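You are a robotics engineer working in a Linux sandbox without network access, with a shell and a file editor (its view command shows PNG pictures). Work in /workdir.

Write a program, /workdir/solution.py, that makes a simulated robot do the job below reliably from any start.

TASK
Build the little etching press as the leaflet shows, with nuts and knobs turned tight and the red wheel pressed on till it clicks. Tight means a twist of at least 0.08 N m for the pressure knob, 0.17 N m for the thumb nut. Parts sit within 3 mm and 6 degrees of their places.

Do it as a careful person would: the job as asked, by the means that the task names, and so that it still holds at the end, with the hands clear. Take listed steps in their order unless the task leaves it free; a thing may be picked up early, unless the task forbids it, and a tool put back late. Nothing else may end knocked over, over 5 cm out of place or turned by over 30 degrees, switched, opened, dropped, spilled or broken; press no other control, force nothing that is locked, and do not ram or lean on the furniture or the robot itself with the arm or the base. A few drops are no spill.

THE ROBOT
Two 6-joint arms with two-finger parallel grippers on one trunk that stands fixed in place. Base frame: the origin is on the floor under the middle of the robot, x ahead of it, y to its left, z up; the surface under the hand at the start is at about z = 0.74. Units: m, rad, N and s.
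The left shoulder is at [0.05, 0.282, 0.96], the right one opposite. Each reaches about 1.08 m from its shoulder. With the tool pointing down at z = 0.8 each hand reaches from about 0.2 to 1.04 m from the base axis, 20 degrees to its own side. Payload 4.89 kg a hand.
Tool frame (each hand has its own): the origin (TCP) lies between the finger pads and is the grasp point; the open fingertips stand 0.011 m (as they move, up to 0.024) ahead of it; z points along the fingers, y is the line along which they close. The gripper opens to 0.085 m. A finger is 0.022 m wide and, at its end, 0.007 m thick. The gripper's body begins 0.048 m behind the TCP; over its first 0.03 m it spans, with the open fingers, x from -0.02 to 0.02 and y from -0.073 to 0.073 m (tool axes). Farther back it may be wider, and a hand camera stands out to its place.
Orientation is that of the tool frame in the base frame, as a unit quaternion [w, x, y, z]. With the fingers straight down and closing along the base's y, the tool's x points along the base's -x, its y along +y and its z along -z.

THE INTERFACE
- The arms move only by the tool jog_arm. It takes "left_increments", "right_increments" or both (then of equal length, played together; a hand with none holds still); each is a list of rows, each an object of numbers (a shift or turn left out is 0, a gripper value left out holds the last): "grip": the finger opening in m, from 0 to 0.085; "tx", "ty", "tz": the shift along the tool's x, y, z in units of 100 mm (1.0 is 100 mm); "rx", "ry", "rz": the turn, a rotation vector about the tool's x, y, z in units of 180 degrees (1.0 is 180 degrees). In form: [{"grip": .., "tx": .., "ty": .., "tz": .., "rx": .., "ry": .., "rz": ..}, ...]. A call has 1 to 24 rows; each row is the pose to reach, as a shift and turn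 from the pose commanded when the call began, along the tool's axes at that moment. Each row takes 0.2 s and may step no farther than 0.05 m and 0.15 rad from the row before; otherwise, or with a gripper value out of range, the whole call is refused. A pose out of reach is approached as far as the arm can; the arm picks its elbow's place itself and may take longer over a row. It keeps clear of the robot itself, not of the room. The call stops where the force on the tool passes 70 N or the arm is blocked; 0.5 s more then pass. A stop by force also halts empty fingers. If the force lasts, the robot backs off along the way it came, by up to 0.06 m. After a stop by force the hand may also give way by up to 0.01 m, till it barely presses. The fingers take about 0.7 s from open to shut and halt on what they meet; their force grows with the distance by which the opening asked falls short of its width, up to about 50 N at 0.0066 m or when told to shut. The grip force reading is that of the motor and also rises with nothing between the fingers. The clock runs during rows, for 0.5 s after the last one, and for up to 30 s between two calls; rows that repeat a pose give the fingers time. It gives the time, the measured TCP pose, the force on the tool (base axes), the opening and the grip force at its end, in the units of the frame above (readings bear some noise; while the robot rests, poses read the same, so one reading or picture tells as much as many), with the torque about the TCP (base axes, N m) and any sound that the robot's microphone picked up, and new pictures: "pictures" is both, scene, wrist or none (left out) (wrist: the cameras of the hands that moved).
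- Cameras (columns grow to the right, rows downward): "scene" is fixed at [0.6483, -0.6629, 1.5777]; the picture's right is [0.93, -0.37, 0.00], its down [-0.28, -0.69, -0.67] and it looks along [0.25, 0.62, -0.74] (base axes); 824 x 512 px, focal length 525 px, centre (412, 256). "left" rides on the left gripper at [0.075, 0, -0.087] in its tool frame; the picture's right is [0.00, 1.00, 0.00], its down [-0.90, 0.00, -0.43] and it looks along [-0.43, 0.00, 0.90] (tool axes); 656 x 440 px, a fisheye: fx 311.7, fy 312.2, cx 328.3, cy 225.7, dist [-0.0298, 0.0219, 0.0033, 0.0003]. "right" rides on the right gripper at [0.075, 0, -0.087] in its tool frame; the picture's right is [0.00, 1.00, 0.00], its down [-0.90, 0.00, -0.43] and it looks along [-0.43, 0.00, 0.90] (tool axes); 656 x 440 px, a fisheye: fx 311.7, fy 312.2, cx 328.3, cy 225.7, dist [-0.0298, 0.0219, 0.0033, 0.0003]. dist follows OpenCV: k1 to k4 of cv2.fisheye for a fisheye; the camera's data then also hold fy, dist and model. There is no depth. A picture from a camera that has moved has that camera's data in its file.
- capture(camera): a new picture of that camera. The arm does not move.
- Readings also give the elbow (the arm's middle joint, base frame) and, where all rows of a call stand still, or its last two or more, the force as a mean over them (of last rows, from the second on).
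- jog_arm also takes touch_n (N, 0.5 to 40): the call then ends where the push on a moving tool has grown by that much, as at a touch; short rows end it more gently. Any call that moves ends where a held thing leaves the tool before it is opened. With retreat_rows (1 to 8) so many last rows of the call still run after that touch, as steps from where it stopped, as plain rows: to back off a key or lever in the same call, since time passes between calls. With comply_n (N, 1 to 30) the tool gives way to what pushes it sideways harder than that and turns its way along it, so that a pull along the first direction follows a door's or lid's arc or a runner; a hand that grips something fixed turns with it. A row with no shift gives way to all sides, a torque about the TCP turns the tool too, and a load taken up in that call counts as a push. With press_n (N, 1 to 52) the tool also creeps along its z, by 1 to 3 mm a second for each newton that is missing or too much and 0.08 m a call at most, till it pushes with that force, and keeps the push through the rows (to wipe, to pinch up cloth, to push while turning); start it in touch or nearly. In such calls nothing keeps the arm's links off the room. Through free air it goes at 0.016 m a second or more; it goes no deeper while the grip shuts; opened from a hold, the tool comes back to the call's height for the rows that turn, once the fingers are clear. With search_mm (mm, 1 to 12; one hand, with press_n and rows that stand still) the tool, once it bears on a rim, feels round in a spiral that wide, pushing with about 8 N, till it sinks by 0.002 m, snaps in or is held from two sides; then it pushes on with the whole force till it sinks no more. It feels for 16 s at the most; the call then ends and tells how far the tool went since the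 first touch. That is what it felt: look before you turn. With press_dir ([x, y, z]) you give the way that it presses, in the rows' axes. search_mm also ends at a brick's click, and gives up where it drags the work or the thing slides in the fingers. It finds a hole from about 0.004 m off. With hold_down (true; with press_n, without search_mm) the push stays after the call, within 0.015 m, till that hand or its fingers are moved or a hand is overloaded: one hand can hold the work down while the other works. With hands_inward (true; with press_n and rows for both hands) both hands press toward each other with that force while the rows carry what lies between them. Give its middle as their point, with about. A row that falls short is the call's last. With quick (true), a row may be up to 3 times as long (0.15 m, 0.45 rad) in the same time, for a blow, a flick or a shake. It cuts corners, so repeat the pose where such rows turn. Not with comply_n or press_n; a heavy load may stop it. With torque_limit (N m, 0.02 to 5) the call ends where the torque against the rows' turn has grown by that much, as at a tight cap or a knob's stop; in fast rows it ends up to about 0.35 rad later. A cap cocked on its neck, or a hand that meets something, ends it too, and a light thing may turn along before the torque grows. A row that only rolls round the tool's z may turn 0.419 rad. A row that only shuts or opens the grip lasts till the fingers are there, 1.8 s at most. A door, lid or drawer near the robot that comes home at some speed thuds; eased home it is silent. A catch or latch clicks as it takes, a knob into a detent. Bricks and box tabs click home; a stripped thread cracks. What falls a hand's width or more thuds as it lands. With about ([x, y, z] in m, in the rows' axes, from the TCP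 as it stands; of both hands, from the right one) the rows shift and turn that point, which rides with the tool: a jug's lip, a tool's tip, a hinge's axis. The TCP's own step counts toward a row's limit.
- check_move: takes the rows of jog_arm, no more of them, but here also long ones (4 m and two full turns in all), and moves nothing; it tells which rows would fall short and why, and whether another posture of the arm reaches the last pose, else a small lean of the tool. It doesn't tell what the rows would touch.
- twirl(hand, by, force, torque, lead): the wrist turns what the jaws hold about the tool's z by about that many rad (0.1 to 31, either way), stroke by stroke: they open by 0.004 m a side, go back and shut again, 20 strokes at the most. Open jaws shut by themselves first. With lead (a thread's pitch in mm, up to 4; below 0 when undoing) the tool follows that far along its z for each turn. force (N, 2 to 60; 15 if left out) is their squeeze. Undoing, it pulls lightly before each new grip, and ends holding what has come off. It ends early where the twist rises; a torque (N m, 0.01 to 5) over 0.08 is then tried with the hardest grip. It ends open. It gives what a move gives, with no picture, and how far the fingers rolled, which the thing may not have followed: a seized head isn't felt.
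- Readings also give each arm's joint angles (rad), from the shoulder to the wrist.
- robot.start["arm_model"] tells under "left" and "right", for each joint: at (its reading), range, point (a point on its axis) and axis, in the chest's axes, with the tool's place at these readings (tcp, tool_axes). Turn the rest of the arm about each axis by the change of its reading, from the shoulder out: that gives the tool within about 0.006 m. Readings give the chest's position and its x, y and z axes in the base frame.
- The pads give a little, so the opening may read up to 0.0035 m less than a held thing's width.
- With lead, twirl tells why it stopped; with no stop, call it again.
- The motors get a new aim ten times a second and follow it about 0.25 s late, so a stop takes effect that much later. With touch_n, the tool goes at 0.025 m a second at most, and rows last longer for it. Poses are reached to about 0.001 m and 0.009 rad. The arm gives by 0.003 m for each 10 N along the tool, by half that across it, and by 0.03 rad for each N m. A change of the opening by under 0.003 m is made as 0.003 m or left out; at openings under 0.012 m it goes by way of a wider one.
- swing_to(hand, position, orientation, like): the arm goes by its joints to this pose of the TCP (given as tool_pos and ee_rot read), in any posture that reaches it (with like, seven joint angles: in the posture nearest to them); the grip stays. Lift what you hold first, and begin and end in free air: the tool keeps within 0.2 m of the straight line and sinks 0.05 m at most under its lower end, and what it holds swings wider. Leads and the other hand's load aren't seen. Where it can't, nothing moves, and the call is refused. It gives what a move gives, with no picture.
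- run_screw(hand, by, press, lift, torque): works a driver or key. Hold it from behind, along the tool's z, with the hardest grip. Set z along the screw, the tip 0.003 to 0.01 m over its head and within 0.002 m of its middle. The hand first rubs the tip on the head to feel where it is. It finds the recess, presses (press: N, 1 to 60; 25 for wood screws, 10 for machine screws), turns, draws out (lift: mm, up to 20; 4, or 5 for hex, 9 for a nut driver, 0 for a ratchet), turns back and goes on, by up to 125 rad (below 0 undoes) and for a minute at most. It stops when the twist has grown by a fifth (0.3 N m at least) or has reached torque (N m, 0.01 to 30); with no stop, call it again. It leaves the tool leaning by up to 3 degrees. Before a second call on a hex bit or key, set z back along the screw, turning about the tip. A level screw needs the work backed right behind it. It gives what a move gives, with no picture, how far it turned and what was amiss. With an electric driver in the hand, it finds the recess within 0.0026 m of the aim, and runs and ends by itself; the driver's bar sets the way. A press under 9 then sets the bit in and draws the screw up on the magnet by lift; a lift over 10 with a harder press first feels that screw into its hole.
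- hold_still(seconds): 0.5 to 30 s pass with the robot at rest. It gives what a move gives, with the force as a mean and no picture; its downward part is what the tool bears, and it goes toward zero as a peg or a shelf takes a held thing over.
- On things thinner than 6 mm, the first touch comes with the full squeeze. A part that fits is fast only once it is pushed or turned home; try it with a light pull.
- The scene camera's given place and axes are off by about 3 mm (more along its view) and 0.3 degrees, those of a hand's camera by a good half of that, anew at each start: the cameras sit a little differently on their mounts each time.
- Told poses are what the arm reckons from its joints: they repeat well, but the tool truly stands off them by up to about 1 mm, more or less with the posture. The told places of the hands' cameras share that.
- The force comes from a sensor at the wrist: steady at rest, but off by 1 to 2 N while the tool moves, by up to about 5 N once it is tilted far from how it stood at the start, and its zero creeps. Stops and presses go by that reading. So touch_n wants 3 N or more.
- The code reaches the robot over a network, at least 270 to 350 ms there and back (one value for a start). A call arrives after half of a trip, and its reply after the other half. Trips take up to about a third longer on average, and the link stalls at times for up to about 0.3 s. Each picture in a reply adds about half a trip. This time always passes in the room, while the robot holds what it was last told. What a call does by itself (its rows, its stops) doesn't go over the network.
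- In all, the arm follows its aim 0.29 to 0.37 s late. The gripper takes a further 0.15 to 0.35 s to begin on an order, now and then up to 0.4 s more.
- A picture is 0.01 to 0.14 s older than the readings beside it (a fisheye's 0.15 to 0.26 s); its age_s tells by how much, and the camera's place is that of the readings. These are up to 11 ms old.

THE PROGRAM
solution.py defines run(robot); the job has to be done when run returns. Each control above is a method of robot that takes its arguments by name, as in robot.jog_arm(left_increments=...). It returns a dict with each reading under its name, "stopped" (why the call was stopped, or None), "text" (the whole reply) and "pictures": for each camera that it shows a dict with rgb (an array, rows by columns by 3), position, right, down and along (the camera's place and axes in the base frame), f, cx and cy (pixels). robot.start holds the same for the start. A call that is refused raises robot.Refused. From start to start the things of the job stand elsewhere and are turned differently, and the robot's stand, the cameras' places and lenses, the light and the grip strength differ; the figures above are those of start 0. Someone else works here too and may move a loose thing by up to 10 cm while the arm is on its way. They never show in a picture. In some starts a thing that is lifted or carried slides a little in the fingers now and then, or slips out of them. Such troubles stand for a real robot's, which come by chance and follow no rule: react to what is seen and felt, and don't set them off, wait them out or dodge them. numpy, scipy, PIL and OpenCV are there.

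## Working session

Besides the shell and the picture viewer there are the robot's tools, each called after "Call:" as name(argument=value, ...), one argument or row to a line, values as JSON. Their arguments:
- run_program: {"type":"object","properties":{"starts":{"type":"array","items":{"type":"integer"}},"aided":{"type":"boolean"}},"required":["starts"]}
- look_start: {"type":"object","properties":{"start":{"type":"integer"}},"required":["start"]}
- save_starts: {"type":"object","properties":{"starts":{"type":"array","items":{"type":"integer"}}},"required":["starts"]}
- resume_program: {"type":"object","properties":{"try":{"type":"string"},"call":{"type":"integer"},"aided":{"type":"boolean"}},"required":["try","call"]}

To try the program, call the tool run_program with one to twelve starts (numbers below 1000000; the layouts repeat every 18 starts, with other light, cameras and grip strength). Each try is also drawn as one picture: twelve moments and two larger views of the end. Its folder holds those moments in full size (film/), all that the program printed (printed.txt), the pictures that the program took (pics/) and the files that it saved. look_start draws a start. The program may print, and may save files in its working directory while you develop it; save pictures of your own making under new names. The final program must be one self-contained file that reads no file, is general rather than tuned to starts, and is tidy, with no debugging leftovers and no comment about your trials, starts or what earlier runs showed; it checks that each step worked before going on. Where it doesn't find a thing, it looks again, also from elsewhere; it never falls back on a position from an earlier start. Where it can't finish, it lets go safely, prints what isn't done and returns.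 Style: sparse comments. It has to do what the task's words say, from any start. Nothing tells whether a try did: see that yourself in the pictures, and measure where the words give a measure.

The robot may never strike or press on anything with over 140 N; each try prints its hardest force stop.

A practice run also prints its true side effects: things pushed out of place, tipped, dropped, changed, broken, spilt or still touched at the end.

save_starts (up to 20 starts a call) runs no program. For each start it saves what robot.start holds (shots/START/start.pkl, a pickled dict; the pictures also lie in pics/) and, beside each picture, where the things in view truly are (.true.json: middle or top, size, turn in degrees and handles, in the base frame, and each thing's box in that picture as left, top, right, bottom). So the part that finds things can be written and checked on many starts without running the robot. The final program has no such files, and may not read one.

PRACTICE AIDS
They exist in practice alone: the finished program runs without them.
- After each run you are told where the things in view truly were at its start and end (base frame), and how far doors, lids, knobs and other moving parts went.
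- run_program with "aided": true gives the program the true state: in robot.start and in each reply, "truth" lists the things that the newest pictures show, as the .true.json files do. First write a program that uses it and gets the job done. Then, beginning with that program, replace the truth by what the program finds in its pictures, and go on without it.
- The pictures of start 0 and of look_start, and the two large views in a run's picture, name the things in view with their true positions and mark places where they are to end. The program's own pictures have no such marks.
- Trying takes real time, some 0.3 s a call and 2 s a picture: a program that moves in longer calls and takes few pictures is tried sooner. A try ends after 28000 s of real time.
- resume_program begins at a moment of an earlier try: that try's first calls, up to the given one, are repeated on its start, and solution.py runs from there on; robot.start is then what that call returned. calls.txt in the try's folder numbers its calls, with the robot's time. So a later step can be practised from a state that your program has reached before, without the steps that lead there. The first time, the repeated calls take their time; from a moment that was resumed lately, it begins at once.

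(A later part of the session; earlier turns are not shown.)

Call:
run_program(
  starts=[1,2,4,5,6,7,8,9,10,11,13,30],
)

```text
start 1: the program ran to its end; ended at 684 s after 208 calls; force stops 0; side effects: none; picture: runs/021_start1/film.png
truly, at the start (base frame, m): drive roller middle [0.906, -0.211, 0.765], turned -90.0 degrees; top roller middle [0.915, -0.281, 0.765], turned -90.0 degrees; press bed middle [0.867, 0.23, 0.761], turned -90.0 degrees; grey press felt middle [0.778, 0.23, 0.759], turned -90.0 degrees; cream press felt middle [0.693, 0.23, 0.759], turned -90.0 degrees; side frame middle [0.95, 0.295, 0.809], turned -90.0 degrees; bearing block middle [0.699, -0.097, 0.76], turned -158.0 degrees; bridge bar middle [0.803, -0.23, 0.755], turned -90.0 degrees; side frame middle [0.95, 0.16, 0.809], turned -90.0 degrees; bearing block middle [0.718, -0.221, 0.76], turned 94.0 degrees; bridge bar middle [0.708, -0.168, 0.755], turned 1.0 degrees; thumb nut middle [0.643, -0.068, 0.755], turned -176.0 degrees; thumb nut middle [0.73, -0.322, 0.755], turned -17.0 degrees; thumb nut middle [0.641, -0.374, 0.755], turned -51.0 degrees; thumb nut middle [0.641, -0.309, 0.755], turned -15.0 degrees; pressure knob middle [0.788, -0.376, 0.759], turned -135.0 degrees
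truly, at the end (base frame, m): drive roller middle [0.837, -0.041, 0.795], turned -90.0 degrees; top roller middle [0.845, -0.041, 0.845], turned -90.0 degrees; press bed middle [0.845, -0.04, 0.815], turned -90.0 degrees; grey press felt middle [0.846, -0.04, 0.821], turned -89.0 degrees; cream press felt middle [0.845, -0.039, 0.826], turned -90.0 degrees; side frame middle [0.801, -0.04, 0.821], turned -90.0 degrees; bearing block middle [0.891, -0.041, 0.862], turned -90.0 degrees; bridge bar middle [0.8, -0.04, 0.886], turned -90.0 degrees; side frame middle [0.891, -0.041, 0.821], turned -90.0 degrees; bearing block middle [0.8, -0.04, 0.862], turned -90.0 degrees; bridge bar middle [0.891, -0.041, 0.886], turned 90.0 degrees; thumb nut middle [0.643, -0.068, 0.755], turned -176.0 degrees; thumb nut middle [0.73, -0.322, 0.755], turned -17.0 degrees; thumb nut middle [0.641, -0.374, 0.755], turned -51.0 degrees; thumb nut middle [0.641, -0.309, 0.755], turned -15.0 degrees; pressure knob middle [0.788, -0.376, 0.759], turned -135.0 degrees
[145] bearing block: the fingers did not take it as they should
[208] The press is built.
[208] cpu 148 time 683.5

start 2: the program did not end by itself; ended at 55 s after 20 calls; force stops 0; side effects: none; picture: runs/021_start2/film.png
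truly, at the start (base frame, m): drive roller middle [0.906, -0.111, 0.765], turned -90.0 degrees; top roller middle [0.915, -0.181, 0.765], turned -90.0 degrees; press bed middle [0.867, 0.33, 0.761], turned -90.0 degrees; grey press felt middle [0.778, 0.33, 0.759], turned -90.0 degrees; cream press felt middle [0.693, 0.33, 0.759], turned -90.0 degrees; side frame middle [0.95, 0.395, 0.809], turned -90.0 degrees; bearing block middle [0.672, 0.09, 0.76], turned -62.0 degrees; bridge bar middle [0.798, -0.109, 0.755], turned -74.0 degrees; side frame middle [0.95, 0.26, 0.809], turned -90.0 degrees; bearing block middle [0.852, -0.24, 0.76], turned 5.0 degrees; bridge bar middle [0.779, -0.307, 0.755], turned -104.0 degrees; thumb nut middle [0.658, -0.177, 0.755], turned -105.0 degrees; thumb nut middle [0.855, -0.294, 0.755], turned 146.0 degrees; thumb nut middle [0.644, 0.005, 0.755], turned -161.0 degrees; thumb nut middle [0.701, -0.03, 0.755], turned -177.0 degrees; pressure knob middle [0.723, 0.032, 0.759], turned -62.0 degrees
truly, at the end (base frame, m): drive roller middle [0.906, -0.111, 0.765], turned -90.0 degrees; top roller middle [0.915, -0.181, 0.765], turned -90.0 degrees; press bed middle [0.867, 0.33, 0.761], turned -90.0 degrees; grey press felt middle [0.778, 0.33, 0.759], turned -90.0 degrees; cream press felt middle [0.693, 0.33, 0.759], turned -90.0 degrees; side frame middle [0.95, 0.395, 0.809], turned -90.0 degrees; bearing block middle [0.672, 0.09, 0.76], turned -62.0 degrees; bridge bar middle [0.798, -0.109, 0.755], turned -74.0 degrees; side frame middle [0.95, 0.26, 0.809], turned -90.0 degrees; bearing block middle [0.852, -0.24, 0.76], turned 5.0 degrees; bridge bar middle [0.779, -0.307, 0.755], turned -104.0 degrees; thumb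 nut middle [0.658, -0.177, 0.755], turned -105.0 degrees; thumb nut middle [0.855, -0.294, 0.755], turned 146.0 degrees; thumb nut middle [0.644, 0.005, 0.755], turned -161.0 degrees; thumb nut middle [0.701, -0.03, 0.755], turned -177.0 degrees; pressure knob middle [0.723, 0.032, 0.759], turned -62.0 degrees

start 4: the program ran to its end; ended at 752 s after 232 calls; force stops 0; side effects: none; picture: runs/021_start4/film.png
truly, at the start (base frame, m): drive roller middle [0.906, -0.111, 0.765], turned -90.0 degrees; top roller middle [0.915, -0.181, 0.765], turned -90.0 degrees; press bed middle [0.867, 0.33, 0.761], turned -90.0 degrees; grey press felt middle [0.778, 0.33, 0.759], turned -90.0 degrees; cream press felt middle [0.693, 0.33, 0.759], turned -90.0 degrees; side frame middle [0.95, 0.395, 0.809], turned -90.0 degrees; bearing block middle [0.689, 0.218, 0.76], turned -8.0 degrees; bridge bar middle [0.695, -0.026, 0.755], turned 132.0 degrees; side frame middle [0.95, 0.26, 0.809], turned -90.0 degrees; bearing block middle [0.656, -0.21, 0.76], turned -136.0 degrees; bridge bar middle [0.765, -0.294, 0.755], turned 160.0 degrees; thumb nut middle [0.714, -0.105, 0.755], turned 123.0 degrees; thumb nut middle [0.834, -0.167, 0.755], turned 3.0 degrees; thumb nut middle [0.709, -0.196, 0.755], turned 102.0 degrees; thumb nut middle [0.65, -0.31, 0.755], turned 121.0 degrees; pressure knob middle [0.629, -0.113, 0.755], turned 147.0 degrees
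truly, at the end (base frame, m): drive roller middle [0.835, 0.06, 0.795], turned -90.0 degrees; top roller middle [0.846, 0.06, 0.845], turned -91.0 degrees; press bed middle [0.845, 0.061, 0.815], turned -91.0 degrees; grey press felt middle [0.843, 0.061, 0.821], turned 92.0 degrees; cream press felt middle [0.844, 0.06, 0.826], turned -89.0 degrees; side frame middle [0.8, 0.061, 0.821], turned 90.0 degrees; bearing block middle [0.891, 0.06, 0.862], turned -91.0 degrees; bridge bar middle [0.89, 0.06, 0.886], turned 90.0 degrees; side frame middle [0.89, 0.06, 0.821], turned -91.0 degrees; bearing block middle [0.801, 0.061, 0.862], turned 90.0 degrees; bridge bar middle [0.8, 0.06, 0.886], turned -90.0 degrees; thumb nut middle [0.714, -0.105, 0.755], turned 123.0 degrees; thumb nut middle [0.834, -0.167, 0.755], turned 3.0 degrees; thumb nut middle [0.709, -0.196, 0.755], turned 102.0 degrees; thumb nut middle [0.65, -0.31, 0.755], turned 121.0 degrees; pressure knob middle [0.629, -0.113, 0.755], turned 147.0 degrees
[166] bearing block: the right arm was stopped in row 3 (right hand): the held thing left the tool; the commanded pose is now the measured one
[232] The press is built.
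[232] cpu 149 time 752.0

start 5: the program ran to its end; ended at 660 s after 200 calls; force stops 0; side effects: none; picture: runs/021_start5/film.png
truly, at the start (base frame, m): drive roller middle [0.906, -0.211, 0.765], turned -90.0 degrees; top roller middle [0.915, -0.281, 0.765], turned -90.0 degrees; press bed middle [0.867, 0.23, 0.761], turned -90.0 degrees; grey press felt middle [0.778, 0.23, 0.759], turned -90.0 degrees; cream press felt middle [0.693, 0.23, 0.759], turned -90.0 degrees; side frame middle [0.95, 0.295, 0.809], turned -90.0 degrees; bearing block middle [0.752, -0.303, 0.76], turned 92.0 degrees; bridge bar middle [0.632, -0.03, 0.754], turned -47.0 degrees; side frame middle [0.95, 0.16, 0.809], turned -90.0 degrees; bearing block middle [0.684, -0.14, 0.76], turned 141.0 degrees; bridge bar middle [0.868, -0.386, 0.755], turned -71.0 degrees; thumb nut middle [0.707, -0.279, 0.755], turned -47.0 degrees; thumb nut middle [0.773, -0.225, 0.755], turned -77.0 degrees; thumb nut middle [0.739, -0.345, 0.755], turned -113.0 degrees; thumb nut middle [0.814, -0.279, 0.755], turned -167.0 degrees; pressure knob middle [0.731, -0.061, 0.759], turned 33.0 degrees
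truly, at the end (base frame, m): drive roller middle [0.837, -0.04, 0.795], turned -89.0 degrees; top roller middle [0.915, -0.281, 0.765], turned -90.0 degrees; press bed middle [0.845, -0.039, 0.815], turned -90.0 degrees; grey press felt middle [0.843, -0.038, 0.821], turned -78.0 degrees; cream press felt middle [0.693, 0.23, 0.759], turned -90.0 degrees; side frame middle [0.8, -0.041, 0.821], turned -89.0 degrees; bearing block middle [0.752, -0.303, 0.76], turned 92.0 degrees; bridge bar middle [0.631, -0.03, 0.753], turned -48.0 degrees; side frame middle [0.89, -0.039, 0.821], turned -89.0 degrees; bearing block middle [0.684, -0.14, 0.76], turned 141.0 degrees; bridge bar middle [0.868, -0.386, 0.755], turned -71.0 degrees; thumb nut middle [0.707, -0.279, 0.755], turned -47.0 degrees; thumb nut middle [0.773, -0.225, 0.755], turned -77.0 degrees; thumb nut middle [0.739, -0.345, 0.755], turned -113.0 degrees; thumb nut middle [0.814, -0.279, 0.755], turned -167.0 degrees; pressure knob middle [0.731, -0.061, 0.759], turned 33.0 degrees
[113] grey felt: the fingers did not take it as they should
[137] grey felt: the fingers did not take it as they should
[174] grey felt: the fingers did not take it as they should
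[198] grey felt: the fingers did not take it as they should
[200] Not done: grey felt, cream felt, top roller, bearing block, bearing block, bridge bar, bridge bar, thumb nut, thumb nut, thumb nut, thumb nut, pressure knob, pressure knob, red wheel
[200] cpu 183 time 659.5

start 6: the program did not end by itself; ended at 56 s after 20 calls; force stops 0; side effects: none; picture: runs/021_start6/film.png
truly, at the start (base frame, m): drive roller middle [0.906, -0.061, 0.765], turned -90.0 degrees; top roller middle [0.915, -0.131, 0.765], turned -90.0 degrees; press bed middle [0.867, 0.38, 0.761], turned -90.0 degrees; grey press felt middle [0.778, 0.38, 0.759], turned -90.0 degrees; cream press felt middle [0.693, 0.38, 0.759], turned -90.0 degrees; side frame middle [0.95, 0.445, 0.809], turned -90.0 degrees; bearing block middle [0.651, -0.135, 0.76], turned 119.0 degrees; bridge bar middle [0.803, -0.08, 0.755], turned -90.0 degrees; side frame middle [0.95, 0.31, 0.809], turned -90.0 degrees; bearing block middle [0.652, -0.182, 0.76], turned 9.0 degrees; bridge bar middle [0.803, -0.218, 0.755], turned -90.0 degrees; thumb nut middle [0.652, 0.166, 0.755], turned -84.0 degrees; thumb nut middle [0.743, 0.106, 0.755], turned 8.0 degrees; thumb nut middle [0.887, -0.248, 0.755], turned 5.0 degrees; thumb nut middle [0.662, 0.062, 0.755], turned 175.0 degrees; pressure knob middle [0.648, 0.102, 0.757], turned -147.0 degrees
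truly, at the end (base frame, m): drive roller middle [0.906, -0.061, 0.765], turned -90.0 degrees; top roller middle [0.915, -0.131, 0.765], turned -90.0 degrees; press bed middle [0.867, 0.38, 0.761], turned -90.0 degrees; grey press felt middle [0.778, 0.38, 0.759], turned -90.0 degrees; cream press felt middle [0.693, 0.38, 0.759], turned -90.0 degrees; side frame middle [0.95, 0.445, 0.809], turned -90.0 degrees; bearing block middle [0.651, -0.135, 0.76], turned 119.0 degrees; bridge bar middle [0.803, -0.08, 0.755], turned -90.0 degrees; side frame middle [0.95, 0.31, 0.809], turned -90.0 degrees; bearing block middle [0.652, -0.182, 0.76], turned 9.0 degrees; bridge bar middle [0.803, -0.218, 0.755], turned -90.0 degrees; thumb nut middle [0.652, 0.166, 0.755], turned -84.0 degrees; thumb nut middle [0.743, 0.106, 0.755], turned 8.0 degrees; thumb nut middle [0.887, -0.248, 0.755], turned 5.0 degrees; thumb nut middle [0.662, 0.062, 0.755], turned 175.0 degrees; pressure knob middle [0.648, 0.102, 0.757], turned -147.0 degrees

start 7: the program ran to its end; ended at 562 s after 183 calls; force stops 0; side effects: none; picture: runs/021_start7/film.png
truly, at the start (base frame, m): drive roller middle [0.906, -0.111, 0.765], turned -90.0 degrees; top roller middle [0.915, -0.181, 0.765], turned -90.0 degrees; press bed middle [0.867, 0.33, 0.761], turned -90.0 degrees; grey press felt middle [0.778, 0.33, 0.759], turned -90.0 degrees; cream press felt middle [0.693, 0.33, 0.759], turned -90.0 degrees; side frame middle [0.95, 0.395, 0.809], turned -90.0 degrees; bearing block middle [0.746, 0.129, 0.76], turned -87.0 degrees; bridge bar middle [0.721, 0.057, 0.755], turned -138.0 degrees; side frame middle [0.95, 0.26, 0.809], turned -90.0 degrees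; bearing block middle [0.743, -0.268, 0.76], turned 165.0 degrees; bridge bar middle [0.837, -0.281, 0.755], turned -69.0 degrees; thumb nut middle [0.648, -0.001, 0.755], turned -22.0 degrees; thumb nut middle [0.723, -0.013, 0.755], turned -97.0 degrees; thumb nut middle [0.631, -0.185, 0.748], turned -77.0 degrees; thumb nut middle [0.627, -0.101, 0.752], turned -83.0 degrees; pressure knob middle [0.768, -0.174, 0.759], turned -157.0 degrees
truly, at the end (base frame, m): drive roller middle [0.836, 0.06, 0.795], turned -90.0 degrees; top roller middle [0.845, 0.06, 0.847], turned -90.0 degrees; press bed middle [0.846, 0.059, 0.818], turned -90.0 degrees; grey press felt middle [0.845, 0.06, 0.824], turned 91.0 degrees; cream press felt middle [0.844, 0.058, 0.829], turned -89.0 degrees; side frame middle [0.8, 0.061, 0.821], turned 90.0 degrees; bearing block middle [0.8, 0.061, 0.862], turned -90.0 degrees; bridge bar middle [0.889, 0.059, 0.886], turned 90.0 degrees; side frame middle [0.891, 0.061, 0.821], turned -90.0 degrees; bearing block middle [0.891, 0.061, 0.868], turned 90.0 degrees; bridge bar middle [0.8, 0.06, 0.886], turned 90.0 degrees; thumb nut middle [0.648, -0.001, 0.755], turned -22.0 degrees; thumb nut middle [0.723, -0.013, 0.755], turned -97.0 degrees; thumb nut middle [0.631, -0.185, 0.748], turned -76.0 degrees; thumb nut middle [0.627, -0.101, 0.752], turned -83.0 degrees; pressure knob middle [0.768, -0.174, 0.759], turned -157.0 degrees
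[183] The press is built.
[183] cpu 116 time 562.1

start 8: the program did not end by itself; ended at 54 s after 20 calls; force stops 0; side effects: none; picture: runs/021_start8/film.png
truly, at the start (base frame, m): drive roller middle [0.906, -0.061, 0.765], turned -90.0 degrees; top roller middle [0.915, -0.131, 0.765], turned -90.0 degrees; press bed middle [0.867, 0.38, 0.761], turned -90.0 degrees; grey press felt middle [0.778, 0.38, 0.759], turned -90.0 degrees; cream press felt middle [0.693, 0.38, 0.759], turned -90.0 degrees; side frame middle [0.95, 0.445, 0.809], turned -90.0 degrees; bearing block middle [0.759, 0.115, 0.76], turned -72.0 degrees; bridge bar middle [0.718, -0.001, 0.755], turned 176.0 degrees; side frame middle [0.95, 0.31, 0.809], turned -90.0 degrees; bearing block middle [0.757, 0.196, 0.76], turned -172.0 degrees; bridge bar middle [0.859, -0.233, 0.755], turned -141.0 degrees; thumb nut middle [0.677, 0.095, 0.755], turned -118.0 degrees; thumb nut middle [0.751, -0.075, 0.755], turned 22.0 degrees; thumb nut middle [0.63, -0.207, 0.752], turned 82.0 degrees; thumb nut middle [0.739, 0.07, 0.755], turned 169.0 degrees; pressure knob middle [0.803, -0.12, 0.759], turned -75.0 degrees
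truly, at the end (base frame, m): drive roller middle [0.906, -0.061, 0.765], turned -90.0 degrees; top roller middle [0.915, -0.131, 0.765], turned -90.0 degrees; press bed middle [0.867, 0.38, 0.761], turned -90.0 degrees; grey press felt middle [0.778, 0.38, 0.759], turned -90.0 degrees; cream press felt middle [0.693, 0.38, 0.759], turned -90.0 degrees; side frame middle [0.95, 0.445, 0.809], turned -90.0 degrees; bearing block middle [0.759, 0.115, 0.76], turned -72.0 degrees; bridge bar middle [0.718, -0.001, 0.755], turned 176.0 degrees; side frame middle [0.95, 0.31, 0.809], turned -90.0 degrees; bearing block middle [0.757, 0.196, 0.76], turned -172.0 degrees; bridge bar middle [0.859, -0.233, 0.755], turned -141.0 degrees; thumb nut middle [0.677, 0.095, 0.755], turned -118.0 degrees; thumb nut middle [0.751, -0.075, 0.755], turned 22.0 degrees; thumb nut middle [0.63, -0.207, 0.752], turned 82.0 degrees; thumb nut middle [0.739, 0.07, 0.755], turned 169.0 degrees; pressure knob middle [0.803, -0.12, 0.759], turned -75.0 degrees

start 9: the program ran to its end; ended at 705 s after 225 calls; force stops 0; side effects: none; picture: runs/021_start9/film.png
truly, at the start (base frame, m): drive roller middle [0.906, -0.061, 0.765], turned -90.0 degrees; top roller middle [0.915, -0.131, 0.765], turned -90.0 degrees; press bed middle [0.867, 0.38, 0.761], turned -90.0 degrees; grey press felt middle [0.778, 0.38, 0.759], turned -90.0 degrees; cream press felt middle [0.693, 0.38, 0.759], turned -90.0 degrees; side frame middle [0.95, 0.445, 0.809], turned -90.0 degrees; bearing block middle [0.607, 0.11, 0.751], turned 81.0 degrees; bridge bar middle [0.803, -0.08, 0.755], turned -90.0 degrees; side frame middle [0.95, 0.31, 0.809], turned -90.0 degrees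; bearing block middle [0.739, 0.142, 0.76], turned -179.0 degrees; bridge bar middle [0.715, -0.201, 0.755], turned -91.0 degrees; thumb nut middle [0.651, -0.133, 0.755], turned 38.0 degrees; thumb nut middle [0.689, -0.023, 0.755], turned 47.0 degrees; thumb nut middle [0.744, 0.082, 0.755], turned -65.0 degrees; thumb nut middle [0.763, -0.191, 0.755], turned 26.0 degrees; pressure knob middle [0.848, -0.186, 0.759], turned 43.0 degrees
truly, at the end (base frame, m): drive roller middle [0.835, 0.11, 0.795], turned -90.0 degrees; top roller middle [0.844, 0.11, 0.847], turned -89.0 degrees; press bed middle [0.846, 0.11, 0.818], turned -90.0 degrees; grey press felt middle [0.842, 0.108, 0.824], turned -88.0 degrees; cream press felt middle [0.842, 0.109, 0.828], turned -88.0 degrees; side frame middle [0.799, 0.111, 0.821], turned 90.0 degrees; bearing block middle [0.8, 0.111, 0.866], turned -90.0 degrees; bridge bar middle [0.89, 0.109, 0.887], turned -90.0 degrees; side frame middle [0.891, 0.111, 0.821], turned -90.0 degrees; bearing block middle [0.891, 0.111, 0.869], turned 90.0 degrees; bridge bar middle [0.8, 0.11, 0.886], turned -90.0 degrees; thumb nut middle [0.651, -0.133, 0.755], turned 38.0 degrees; thumb nut middle [0.689, -0.023, 0.755], turned 47.0 degrees; thumb nut middle [0.744, 0.082, 0.755], turned -65.0 degrees; thumb nut middle [0.763, -0.191, 0.755], turned 26.0 degrees; pressure knob middle [0.848, -0.186, 0.759], turned 43.0 degrees
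[225] The press is built.
[225] cpu 130 time 705.0

start 10: the program ran to its end; ended at 531 s after 168 calls; force stops 0; side effects: none; picture: runs/021_start10/film.png
truly, at the start (base frame, m): drive roller middle [0.906, -0.161, 0.765], turned -90.0 degrees; top roller middle [0.915, -0.231, 0.765], turned -90.0 degrees; press bed middle [0.867, 0.28, 0.761], turned -90.0 degrees; grey press felt middle [0.778, 0.28, 0.759], turned -90.0 degrees; cream press felt middle [0.693, 0.28, 0.759], turned -90.0 degrees; side frame middle [0.95, 0.345, 0.809], turned -90.0 degrees; bearing block middle [0.65, -0.343, 0.76], turned 1.0 degrees; bridge bar middle [0.803, -0.18, 0.755], turned -90.0 degrees; side frame middle [0.95, 0.21, 0.809], turned -90.0 degrees; bearing block middle [0.75, 0.049, 0.76], turned 110.0 degrees; bridge bar middle [0.652, -0.25, 0.755], turned 92.0 degrees; thumb nut middle [0.722, 0.005, 0.755], turned -89.0 degrees; thumb nut middle [0.667, 0.038, 0.755], turned 35.0 degrees; thumb nut middle [0.631, -0.141, 0.748], turned 74.0 degrees; thumb nut middle [0.861, -0.288, 0.755], turned 107.0 degrees; pressure knob middle [0.685, -0.024, 0.759], turned 61.0 degrees
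truly, at the end (base frame, m): drive roller middle [0.836, 0.01, 0.795], turned -90.0 degrees; top roller middle [0.846, 0.01, 0.845], turned -89.0 degrees; press bed middle [0.845, 0.01, 0.815], turned -90.0 degrees; grey press felt middle [0.845, 0.01, 0.821], turned -90.0 degrees; cream press felt middle [0.846, 0.01, 0.826], turned -90.0 degrees; side frame middle [0.8, 0.01, 0.821], turned -89.0 degrees; bearing block middle [0.8, 0.01, 0.862], turned 90.0 degrees; bridge bar middle [0.8, 0.01, 0.886], turned -90.0 degrees; side frame middle [0.89, 0.011, 0.821], turned -90.0 degrees; bearing block middle [0.891, 0.011, 0.862], turned 90.0 degrees; bridge bar middle [0.891, 0.01, 0.886], turned 90.0 degrees; thumb nut middle [0.722, 0.005, 0.755], turned -89.0 degrees; thumb nut middle [0.667, 0.038, 0.755], turned 35.0 degrees; thumb nut middle [0.631, -0.14, 0.748], turned 73.0 degrees; thumb nut middle [0.861, -0.288, 0.755], turned 107.0 degrees; pressure knob middle [0.685, -0.024, 0.759], turned 61.0 degrees
[168] The press is built.
[168] cpu 122 time 530.5

start 11: the program ran to its end; ended at 785 s after 239 calls; force stops 0; side effects: none; picture: runs/021_start11/film.png
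truly, at the start (base frame, m): drive roller middle [0.906, -0.211, 0.765], turned -90.0 degrees; top roller middle [0.915, -0.281, 0.765], turned -90.0 degrees; press bed middle [0.867, 0.23, 0.761], turned -90.0 degrees; grey press felt middle [0.778, 0.23, 0.759], turned -90.0 degrees; cream press felt middle [0.693, 0.23, 0.759], turned -90.0 degrees; side frame middle [0.95, 0.295, 0.809], turned -90.0 degrees; bearing block middle [0.614, -0.055, 0.751], turned -61.0 degrees; bridge bar middle [0.803, -0.23, 0.755], turned -90.0 degrees; side frame middle [0.95, 0.16, 0.809], turned -90.0 degrees; bearing block middle [0.641, -0.29, 0.76], turned 45.0 degrees; bridge bar middle [0.803, -0.368, 0.755], turned -90.0 degrees; thumb nut middle [0.644, -0.141, 0.755], turned 47.0 degrees; thumb nut middle [0.647, -0.35, 0.755], turned -34.0 degrees; thumb nut middle [0.754, -0.065, 0.755], turned -78.0 degrees; thumb nut middle [0.705, -0.264, 0.755], turned -9.0 degrees; pressure knob middle [0.747, -0.12, 0.759], turned -72.0 degrees
truly, at the end (base frame, m): drive roller middle [0.836, -0.041, 0.795], turned -90.0 degrees; top roller middle [0.846, -0.04, 0.845], turned -89.0 degrees; press bed middle [0.846, -0.038, 0.815], turned -90.0 degrees; grey press felt middle [0.846, -0.038, 0.821], turned -90.0 degrees; cream press felt middle [0.846, -0.04, 0.826], turned -90.0 degrees; side frame middle [0.8, -0.04, 0.821], turned -90.0 degrees; bearing block middle [0.801, -0.04, 0.862], turned -90.0 degrees; bridge bar middle [0.891, -0.04, 0.886], turned -90.0 degrees; side frame middle [0.891, -0.04, 0.821], turned -90.0 degrees; bearing block middle [0.891, -0.04, 0.862], turned 90.0 degrees; bridge bar middle [0.8, -0.039, 0.886], turned 90.0 degrees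; thumb nut middle [0.644, -0.141, 0.755], turned 47.0 degrees; thumb nut middle [0.647, -0.35, 0.755], turned -34.0 degrees; thumb nut middle [0.754, -0.065, 0.755], turned -78.0 degrees; thumb nut middle [0.705, -0.264, 0.755], turned -9.0 degrees; pressure knob middle [0.747, -0.12, 0.759], turned -72.0 degrees
[44] side frame: the left arm was stopped in row 3 (left hand): the held thing left the tool; the commanded pose is now the measured one
[166] bearing block: the right arm was stopped in row 1 (right hand): the held thing left the tool; the commanded pose is now the measured one
[239] The press is built.
[239] cpu 181 time 784.9

start 13: the program did not end by itself; ended at 53 s after 20 calls; force stops 0; side effects: none; picture: runs/021_start13/film.png
truly, at the start (base frame, m): drive roller middle [0.906, -0.061, 0.765], turned -90.0 degrees; top roller middle [0.915, -0.131, 0.765], turned -90.0 degrees; press bed middle [0.867, 0.38, 0.761], turned -90.0 degrees; grey press felt middle [0.778, 0.38, 0.759], turned -90.0 degrees; cream press felt middle [0.693, 0.38, 0.759], turned -90.0 degrees; side frame middle [0.95, 0.445, 0.809], turned -90.0 degrees; bearing block middle [0.649, 0.131, 0.76], turned -51.0 degrees; bridge bar middle [0.744, 0.122, 0.755], turned 82.0 degrees; side frame middle [0.95, 0.31, 0.809], turned -90.0 degrees; bearing block middle [0.629, -0.116, 0.753], turned 162.0 degrees; bridge bar middle [0.803, -0.218, 0.755], turned -90.0 degrees; thumb nut middle [0.631, -0.045, 0.749], turned -129.0 degrees; thumb nut middle [0.848, -0.228, 0.755], turned 61.0 degrees; thumb nut middle [0.749, -0.09, 0.755], turned -76.0 degrees; thumb nut middle [0.71, -0.143, 0.755], turned -118.0 degrees; pressure knob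 middle [0.708, 0.045, 0.759], turned 142.0 degrees
truly, at the end (base frame, m): drive roller middle [0.906, -0.061, 0.765], turned -90.0 degrees; top roller middle [0.915, -0.131, 0.765], turned -90.0 degrees; press bed middle [0.867, 0.38, 0.761], turned -90.0 degrees; grey press felt middle [0.778, 0.38, 0.759], turned -90.0 degrees; cream press felt middle [0.693, 0.38, 0.759], turned -90.0 degrees; side frame middle [0.95, 0.445, 0.809], turned -90.0 degrees; bearing block middle [0.649, 0.131, 0.76], turned -51.0 degrees; bridge bar middle [0.744, 0.122, 0.755], turned 82.0 degrees; side frame middle [0.95, 0.31, 0.809], turned -90.0 degrees; bearing block middle [0.629, -0.116, 0.753], turned 162.0 degrees; bridge bar middle [0.803, -0.218, 0.755], turned -90.0 degrees; thumb nut middle [0.631, -0.045, 0.749], turned -129.0 degrees; thumb nut middle [0.848, -0.228, 0.755], turned 61.0 degrees; thumb nut middle [0.749, -0.09, 0.755], turned -76.0 degrees; thumb nut middle [0.71, -0.143, 0.755], turned -118.0 degrees; pressure knob middle [0.708, 0.045, 0.759], turned 142.0 degrees

start 30: the program ran to its end; ended at 586 s after 189 calls; force stops 0; side effects: none; picture: runs/021_start30/film.png
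truly, at the start (base frame, m): drive roller middle [0.906, -0.211, 0.765], turned -90.0 degrees; top roller middle [0.915, -0.281, 0.765], turned -90.0 degrees; press bed middle [0.867, 0.23, 0.761], turned -90.0 degrees; grey press felt middle [0.778, 0.23, 0.759], turned -90.0 degrees; cream press felt middle [0.693, 0.23, 0.759], turned -90.0 degrees; side frame middle [0.95, 0.295, 0.809], turned -90.0 degrees; bearing block middle [0.709, 0.069, 0.76], turned -147.0 degrees; bridge bar middle [0.649, -0.115, 0.755], turned -48.0 degrees; side frame middle [0.95, 0.16, 0.809], turned -90.0 degrees; bearing block middle [0.73, 0.017, 0.76], turned -100.0 degrees; bridge bar middle [0.763, -0.39, 0.755], turned 111.0 degrees; thumb nut middle [0.689, -0.003, 0.755], turned 104.0 degrees; thumb nut middle [0.644, -0.272, 0.755], turned 32.0 degrees; thumb nut middle [0.844, -0.409, 0.755], turned -176.0 degrees; thumb nut middle [0.755, -0.125, 0.755], turned -170.0 degrees; pressure knob middle [0.72, -0.199, 0.759], turned -168.0 degrees
truly, at the end (base frame, m): drive roller middle [0.837, -0.04, 0.795], turned -90.0 degrees; top roller middle [0.845, -0.04, 0.845], turned -90.0 degrees; press bed middle [0.845, -0.041, 0.815], turned -90.0 degrees; grey press felt middle [0.847, -0.04, 0.821], turned -90.0 degrees; cream press felt middle [0.846, -0.04, 0.826], turned -90.0 degrees; side frame middle [0.801, -0.039, 0.821], turned -90.0 degrees; bearing block middle [0.891, -0.04, 0.862], turned -90.0 degrees; bridge bar middle [0.89, -0.04, 0.886], turned 90.0 degrees; side frame middle [0.89, -0.04, 0.821], turned -90.0 degrees; bearing block middle [0.8, -0.039, 0.862], turned -90.0 degrees; bridge bar middle [0.799, -0.041, 0.886], turned -90.0 degrees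; thumb nut middle [0.689, -0.003, 0.755], turned 104.0 degrees; thumb nut middle [0.644, -0.272, 0.755], turned 32.0 degrees; thumb nut middle [0.844, -0.409, 0.755], turned -176.0 degrees; thumb nut middle [0.755, -0.125, 0.755], turned -170.0 degrees; pressure knob middle [0.72, -0.199, 0.759], turned -168.0 degrees
[189] The press is built.
[189] cpu 106 time 586.0
```

```bash
cd /workdir; for s in 2 6 8 13; do echo "== $s"; tail -3 runs/021_start$s/printed.txt | cut -c1-200; tail -2 runs/021_start$s/log.txt | cut -c1-150; done; free -m; cat /sys/fs/cgroup/memory.max /sys/fs/cgroup/memory.events 2>/dev/null; dmesg 2>/dev/null | grep -i -m5 "out of memory\|killed"; for s in 1 2 4 5 6 7 8 9 10 11 13 30; do echo $s $(ls -l --time-style=full-iso runs/021_start$s/{solution.py,log.txt} | awk '{print substr($7,1,8)}'); done
cat > work/lg.sh <<'EOF'
#!/bin/bash
# lg.sh run from_step to_step
awk "/\] step $2\$/{p=1} /\] step $3\$/{p=0} p" /workdir/runs/$1/log.txt | grep -v "\] found" | sed 's/ *the force on the tool changed by as mu[a-z]*/ TOUCH/;s/ *the torque grew by the amount asked; th[a-z]*/ TORQUE/;s/stopped in row . ([a-z]* hand): //;s/; the commanded.*//' | cut -c1-130
EOF
chmod +x work/lg.sh; work/lg.sh 021_start7 3 9; echo; work/lg.sh 021_start9 3 4
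```

```text
== 2
== 6
== 8
== 13
               total        used        free      shared  buff/cache   available
Mem:            3984         352        3517          13         338        3632
Swap:              0           0           0
1 12:15:46 11:47:57
2 11:48:25 11:48:24
4 12:18:44 11:47:53
5 12:14:12 11:47:58
6 11:47:25 11:47:24
7 12:13:35 11:48:31
8 11:47:25 11:47:24
9 12:15:31 11:47:24
10 12:11:23 11:47:59
11 12:18:46 11:48:28
13 11:47:21 11:47:21
30 12:13:51 11:48:31
[60 186s] step 3
[60 186s] plan press bed 2.97 left [15, 15] [  0.   -68.88  22.49] [72, 63]
[63 206s] hover press bed 0.65 [ 2.93 -1.33  0.  ] 0.09
[66 213s] closed 56.50 56.00 [-0.65  0.4  -0.45] [0.9 0.  0.6]
[68 220s] held 0.71 0.71 [-0.85 -0.05  0.63] [-0.28 -0.34  0.71]
[68 220s] press 0.57 [ 0.8  -0.46 -0.38] [-0.13  0.02  0.01] [0.63 0.   0.  ]
[70 227s] lowered TOUCH [0.58 0.02 4.15] [ 0.6 -0.1  0.8] [ 0.12  0.06 -0.04]
[71 229s] lowered TOUCH [-0.02  0.22  3.95] [ 0.5 -0.2  0.8] [ 0.16  0.06 -0.04]
[72 234s] searched [-1.42 -1.08 -1.15] [ 1.  -0.5  0.6] it sank and bears again, or is held from two sides
[73 235s] lowered None [-1.12 -0.88 -1.15] [-1.7  0.7  6.9] [-0.32  0.01 -0.19]
[76 239s] press 0.53 [ 0.24 -0.34  0.35] [-0.04  0.11  0.15] [ 0.92 -0.31  0.  ]
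[76 239s] inspect 0.58 [ 0.18 -2.54  0.  ] 0.21
[80 250s] closed 56.00 56.00 [-0.8   0.39  0.11] [0.5 0.2 0.2]
[83 254s] lowered None [-0.26 -0.05  0.8 ] [-1.2  0.9  9.1] [-0.3   0.18 -0.12]
[86 259s] press 0.50 [ 0.32 -0.05  0.71] [0.01 0.12 0.13] [ 0.98 -0.46  0.  ]
[86 259s] inspect 0.61 [0.24 0.23 0.  ] 0.40
[86 259s] step 4
[86 259s] plan grey felt 3.31 left [8, 8] [ 0.   72.59 23.42] [68, 59]
[87 264s] hover grey felt 0.48 [ 2.01 -0.3   0.  ] 0.07
[90 270s] closed 52.00 52.00 [-0.31 -0.   -0.1 ] [-0.1  0.7 -0.2]
[93 285s] held 0.63 0.63 [-1.11  0.01 -0.02] [ 0.01  0.24 -0.14]
[93 285s] press 0.45 [-0.13  2.7  -0.21] [-0.07 -0.03  0.09] [ 1.06 -0.47  0.  ]
[95 291s] lowered None [ 0.36 -0.78  0.23] [0.6 0.3 7.8] [-0.17  0.17  0.03]
[98 296s] press 0.43 [-0.25  1.07  0.09] [-0.13  0.11  0.11] [1.04 0.54 0.  ]
[98 296s] inspect 0.60 [ 0.65 -0.54  0.  ] 0.05
[98 296s] step 5
[98 296s] plan cream felt 3.31 left [8, 8] [  0.   -72.59  23.42] [68, 59]
[100 306s] hover cream felt 0.75 [ 1.61 -1.23  0.  ] 0.07
[103 312s] closed 52.00 52.00 [-0.01 -0.19  0.6 ] [1.3 0.2 2.5]
[105 320s] held 0.74 0.74 [-0.84  0.07 -0.1 ] [-0.11 -0.04  0.5 ]
[105 320s] press 0.54 [ 0.74 -1.54  0.8 ] [-0.09 -0.07 -0.07] [0.9  0.92 0.  ]
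[107 326s] lowered None [-0.05 -0.14 -0.65] [0.5 0.8 7.4] [-0.34  0.13 -0.01]
[110 331s] press 0.50 [ 0.22 -0.69  0.35] [-0.1   0.03  0.  ] [1.26 0.21 0.  ]
[110 331s] inspect 0.79 [-0.34 -0.87  0.  ] 0.12
[110 331s] step 6
[110 331s] plan top roller 1.17 right [15, 15] [-4.81  0.   17.94] [48, 39]
[113 346s] hover top roller 0.39 [ 0.94 -0.33  0.  ] 0.60
[116 352s] closed 31.50 32.00 [-0.71 -0.17 -0.82] [ 0.2 -0.1 -0.6]
[118 361s] held 0.49 0.49 [ 0.81 -0.05 -0.93] [ 0.01 -3.7   0.05]
[118 361s] press 0.41 [-0.66 -0.14  1.22] [ 0.04  0.05 -0.1 ] [ 1.33 -0.11  0.  ]
[120 368s] lowered None [0.29 0.19 2.23] [-0.8 -1.3  8.7] [-0.03  0.05 -0.09]
[123 373s] press 0.40 [-0.37  0.04  1.83] [ 0.02 -0.01 -0.05] [ 1.01 -0.13  0.  ]
[123 373s] inspect 0.34 [0.   0.   1.64] 0.00
[123 373s] step 7
[123 373s] plan bearing block 1.80 left [22, 22] [ 0.   -9.48 36.46] [37, 28]
[127 392s] hover bearing block 0.52 [-1.49  1.43  0.  ] 0.83
[130 398s] closed 21.30 21.00 [-0.68 -0.16 -0.17] [-0.4 -0.3  0.6]
[132 406s] held 0.44 0.44 [-1.21  0.    1.62] [-0.02 -1.87 -0.  ]
[132 406s] press 0.36 [-0.    1.42  0.44] [ 0.15  0.05 -0.11] [ 0.87 -0.1   0.  ]
[134 410s] lowered TOUCH [ 0.45 -1.39 23.79] [ 0.7 -1.2 -0.5] [-0.06  0.09 -0.06]
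[135 413s] lowered TOUCH [ 0.25 -0.99  1.09] [ 0.9 -0.6  2. ] [-0.07  0.17 -0.08]
[138 417s] press 0.40 [0.08 0.9  0.76] [ 0.09  0.08 -0.02] [0.82 0.65 0.  ]
[138 417s] inspect 0.38 [0.   0.   0.48] 0.00
[138 417s] step 8
[138 417s] plan bearing block 1.18 left [0, 0] [ 0.   0.  36.3] [37, 28]
[139 424s] hover bearing block 0.56 [1.62 1.3  0.  ] 0.31
[142 430s] closed 21.30 21.00 [ 0.22  0.84 -0.29] [0.3 0.1 0.6]
[144 437s] held 0.37 0.37 [-1.95 -0.06  0.27] [ 0.11  0.49 -0.19]
[144 437s] press 0.44 [-0.1   1.04  1.38] [0.06 0.03 0.53] [0.79 1.09 0.  ]
[146 442s] lowered None [-0.78 -1.38 -2.28] [-1.9 -1.4  3.3] [-0.13  0.18  0.02]
[149 446s] press 0.38 [-0.05  0.92  1.26] [ 0.03  0.1  -0.02] [0.72 1.72 0.  ]
[149 446s] inspect 0.45 [ 0.    0.   -2.69] 0.00

[76 265s] step 3
[76 265s] plan press bed 2.94 left [15, 15] [  0.   -68.88  22.49] [72, 63]
[77 279s] hover press bed 0.71 [1.14 0.48 0.  ] 0.09
[80 286s] closed 55.90 56.00 [-0.57  0.29 -0.42] [ 1.  -1.1 -0.7]
[82 294s] held 0.76 0.76 [-0.48 -0.07  0.59] [-0.01 -0.74 -0.13]
[82 294s] press 0.57 [ 1.41 -0.12  1.1 ] [-0.01 -0.03  0.04] [ 0.6  -0.05  0.  ]
[84 301s] lowered TOUCH [ 0.95 -0.1   2.84] [ 1.  -1.   0.6] [ 0.24  0.03 -0.06]
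[87 305s] press 0.55 [0.63 0.36 1.06] [ 0.01 -0.04 -0.04] [ 1.19 -0.1   0.  ]
[87 305s] inspect 0.64 [1.98 0.37 0.  ] 0.49
[90 314s] closed 56.40 56.00 [-0.16 -0.1  -0.24] [ 0.6 -1.4  0.3]
[93 319s] lowered None [ 0.31  0.17 -0.  ] [ 1.3 -1.1  5.4] [ 0.23  0.29 -0.03]
[96 323s] press 0.55 [0.62 0.16 1.08] [ 0.01  0.   -0.01] [1.45 0.04 0.  ]
[96 323s] inspect 0.61 [ 1.18 -0.23  0.  ] 0.38
```

```bash
cd /workdir; work/lg.sh 021_start5 4 5 | head -40; echo; work/lg.sh 021_start1 7 9 | head -24; echo;  work/lg.sh 021_start11 1 2; grep -B8 -A6 "^bearing" runs/021_start11/log.txt runs/021_start4/log.txt -h | cut -c1-140
```

```text
[99 278s] step 4
[99 278s] plan grey felt 3.28 left [8, 8] [ 0.   72.59 23.42] [68, 59]
[100 283s] hover grey felt 0.51 [-2.14 -0.06  0.  ] 0.05
[103 289s] closed 52.00 52.00 [0.57 0.01 0.51] [ 0.5 -0.6  0.4]
[105 296s] held 0.62 0.62 [-0.69  0.11  0.4 ] [-0.06  0.26 -0.48]
[105 296s] press 0.46 [-0.2   0.19  0.2 ] [-0.08 -0.05  0.12] [-2.68  0.35  0.  ]
[107 302s] lowered None [-0.16  0.   -1.5 ] [ 0.1 -0.6  5.3] [ 0.16  0.15 -0.02]
[110 306s] press 0.49 [0.01 0.27 0.54] [-0.05  0.06  0.08] [-2.71  0.35  0.  ]
[110 306s] inspect 0.59 [-1.99  1.38  0.  ] 0.12
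[113 315s] closed 0.00 52.00 [0.63 0.75 4.02] [2.7 1.5 3.3]
grey felt: the fingers did not take it as they should
[113 315s] trouble
[133 375s] stock 14 14 ['top roller', 'pressure knob']
[133 375s] step 4
[133 375s] plan grey felt 4.44 right [8, 8] [  0.   -75.76  24.6 ] [68, 59]
[134 408s] hover grey felt 0.53 [ 0.72 -0.43  0.  ] 0.09
[137 416s] closed 0.00 52.00 [-0.21 -0.77  2.75] [-2.7 -2.6  5.8]
grey felt: the fingers did not take it as they should
[137 416s] trouble
[158 478s] stock 14 14 ['top roller']
[158 478s] step 4
[158 478s] plan grey felt 5.51 left [8, 8] [ 0.   78.59 23.42] [68, 59]
[161 521s] hover grey felt 0.61 [-3.11  0.1   0.  ] 0.17
[164 529s] closed 50.80 52.00 [1.04 1.   0.28] [2.4 1.4 1.7]
[166 533s] held 0.61 0.61 [-0.99  0.05  1.07] [-0.14  0.82 -0.46]
[166 533s] press 0.44 [-0.77 -0.21 -0.58] [-0.03  0.05  0.01] [-2.73  0.43  0.  ]
[168 540s] lowered None [ 0.26 -0.47 -0.55] [-0.3  0.7  6.2] [ 0.01  0.14 -0.02]
[171 544s] press 0.52 [ 0.2  -0.06 -0.21] [0.   0.03 0.4 ] [-3.09  0.32  0.  ]
[171 544s] inspect 0.68 [-1.51  0.45  0.  ] 0.18
[174 552s] closed 0.00 52.00 [2.09 1.23 3.03] [4.9 1.5 6.4]
grey felt: the fingers did not take it as they should
[174 552s] trouble
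[194 611s] stock 14 14 ['top roller']
[194 611s] step 4
[194 611s] plan grey felt 5.21 right [8, 8] [  0.   -78.59  23.42] [68, 59]
[195 645s] hover grey felt 0.49 [-0.68  0.67  0.  ] 0.42
[198 652s] closed 0.00 52.00 [-0.6  -0.45  3.99] [-0.2  0.   0.9]
grey felt: the fingers did not take it as they should
[198 652s] trouble
Not done: grey felt, cream felt, top roller, bearing block, bearing block, bridge bar, bridge bar, thumb nut, thumb nut, thumb nut

[130 408s] step 7
[130 408s] plan bearing block 1.94 right [22, 22] [ 0.    9.48 36.46] [37, 28]
[131 417s] hover bearing block 0.57 [0.34 0.14 0.  ] 0.05
[134 423s] closed 21.20 21.00 [-0.19 -0.11 -0.46] [-0.5  1.3  0.3]
[136 433s] held 0.52 0.52 [-0.14  0.09  0.48] [ 0.01 -0.43 -0.14]
[136 433s] press 0.50 [-0.06 -0.43  0.24] [-0.01  0.02 -0.03] [ 0.79 -0.08  0.  ]
[138 438s] lowered None [ 0.6  -0.39 -1.39] [-0.6  2.   5.6] [-0.1  -0.3  -0.09]
[141 443s] press 0.49 [ 0.15 -0.44  0.25] [ 0.01 -0.   -0.13] [ 0.74 -0.25  0.  ]
[141 443s] inspect 0.58 [ 0.    0.   -0.74] 0.00
[141 443s] step 8
[141 443s] plan bearing block 1.23 right [0, 0] [ 0.   0.  36.3] [37, 28]
[142 450s] hover bearing block 0.49 [-0.01 -0.02  0.  ] 0.15
[145 457s] closed 0.00 21.00 [-0.36  0.02  0.09] [-0.9  0.7 -0.5]
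bearing block: the fingers did not take it as they should
[145 457s] trouble
[166 525s] stock 10 10 ['bearing block']
[166 525s] step 8
[166 525s] plan bearing block 1.28 right [0, 0] [ 0.   0.  38.3] [37, 28]
[167 560s] hover bearing block 0.53 [ 0.18 -0.26  0.  ] 0.16
[170 566s] closed 21.20 21.00 [-0.1  -0.42 -0.01] [ 0.   0.1 -0.1]
[173 580s] held 0.48 0.48 [ 0.16 -0.1  -0.08] [ 0.08 -0.7   0.07]
[173 580s] press 0.47 [ 0.3  -0.11 -0.11] [ 0.05  0.02 -0.08] [ 0.8  -0.37  0.  ]
[175 586s] lowered TOUCH [ 0.13  0.05 -0.03] [-0.6  0.3  0.7] [-0.04 -0.12  0.01]
[178 590s] press 0.49 [ 0.19 -0.25  0.09] [ 0.04  0.07 -0.1 ] [ 0.91 -0.39  0.  ]

[38 113s] step 1
[38 113s] plan side frame 2.97 left [15, 15] [  0.    20.57 113.67] [30, 21]
[40 122s] hover side frame 0.68 [0.14 1.95 0.  ] 0.17
[43 129s] closed 13.90 14.00 [-0.88 -0.21 -0.62] [-0.8 -0.1  0.2]
side frame: the left arm was the held thing left the tool
[44 131s] trouble
[63 190s] stock 17 17 ['side frame', 'drive roller', 'top roller']
[63 190s] step 1
[63 190s] plan side frame 3.23 left [15, 15] [  0.    20.57 113.67] [30, 21]
[65 231s] hover side frame 0.77 [0.71 0.13 0.  ] 0.03
[68 238s] closed 13.90 14.00 [-0.41 -0.12 -1.02] [-0.5 -0.8  0.7]
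[70 245s] held 0.58 0.58 [-0.64 -0.14 -0.11] [-0.06 -1.11 -0.01]
[70 245s] press 0.48 [ 1.38 -0.01 -0.01] [-0.09 -0.07  0.09] [ 1.58 -0.89  0.  ]
[72 249s] lowered TOUCH [ -0.27   0.14 147.63] [-0.5 -1.2 -1.5] [ 0.12 -0.04 -0.02]
[73 251s] lowered TOUCH [ -0.37   0.24 147.43] [-0.7 -0.8 -2. ] [ 0.16 -0.1   0.01]
[74 263s] searched [-2.47  1.24 66.63] [-0.5 -0.2 -4.1] None
[75 267s] lowered None [-2.37  0.74 -0.17] [-1.2 -0.5  3.2] [-0.01 -0.07 -0.03]
[78 272s] press 0.50 [ 0.96 -0.48  0.24] [-0.13  0.06  0.1 ] [ 2.25 -1.01  0.  ]
[78 272s] inspect 0.46 [ 0.    0.   -0.45] 0.00
[155 510s] press 0.48 [ 0.15 -0.72 -0.03] [-0.08 -0.15 -0.  ] [0.98 0.13 0.  ]
[157 516s] lowered None [ 0.5   0.45 -0.76] [-1.3  0.6  6. ] [-0.06  0.   -0.04]
[160 520s] press 0.50 [ 0.2  -0.16  0.11] [-0.08 -0.11 -0.01] [ 1.19 -0.23  0.  ]
[160 520s] inspect 0.48 [ 0.    0.   -0.65] 0.00
[160 520s] step 8
[160 520s] aside bearing block 5.06 right [np.float64(45.00000000006961), np.float64(44.99991051764621)] [-160.   20.  -12.] 0.00
[161 532s] hover bearing block 0.62 [-0.64  0.08  0.  ] 1.98
[164 539s] closed 25.80 26.00 [-0.14 -0.49 -0.27] [-1.6 -0.1 -0.7]
bearing block: the right arm was stopped in row 1 (right hand): the held thing left the tool; the commanded pose is now the measured one
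[166 543s] trouble
[186 607s] found bearing block 0.45 0.56 [-245.42   -7.89  -10.57] 90.00
[186 607s] found pressure knob 0.35 0.39 [-93.08 -75.61   0.05] 73.83
[186 607s] stock 10 10 ['bearing block', 'pressure knob']
[186 607s] step 8
[186 607s] aside bearing block 5.45 right [np.float64(52.00000000003753), np.float64(37.9999105176978)] [-160.   20.  -12.] 0.00
--
[154 478s] press 0.43 [ 0.4  -3.12  0.51] [ 0.14  0.06 -0.2 ] [0.22 1.01 0.  ]
[156 483s] lowered None [ 0.34  0.14 -2.03] [0.5 1.7 2.6] [-0.03  0.07 -0.03]
[159 486s] press 0.46 [ 0.22 -2.33  0.55] [ 0.1   0.01 -0.15] [ 0.32 -0.03  0.  ]
[159 486s] inspect 0.58 [ 0.    0.   -0.86] 0.00
[159 486s] step 8
[159 486s] plan bearing block 2.48 right [30, 30] [ 0.   18.85 33.64] [25, 28]
[162 501s] hover bearing block 0.58 [-0.28 -0.1   0.  ] 0.02
[165 508s] closed 21.20 21.00 [-0.44  0.17  0.48] [-1.4 -0.7  1.3]
bearing block: the right arm was stopped in row 3 (right hand): the held thing left the tool; the commanded pose is now the measured one
[166 510s] trouble
[186 572s] found bearing block 0.45 0.48 [-191.73 -273.17    0.09] 0.00
[186 572s] stock 10 10 ['bearing block']
[186 572s] step 8
[186 572s] plan bearing block 1.93 left [0, 0] [ 0.   6.  40.3] [25, 28]
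[189 618s] hover bearing block 0.53 [-2.66 -0.29  0.  ] 0.98
```

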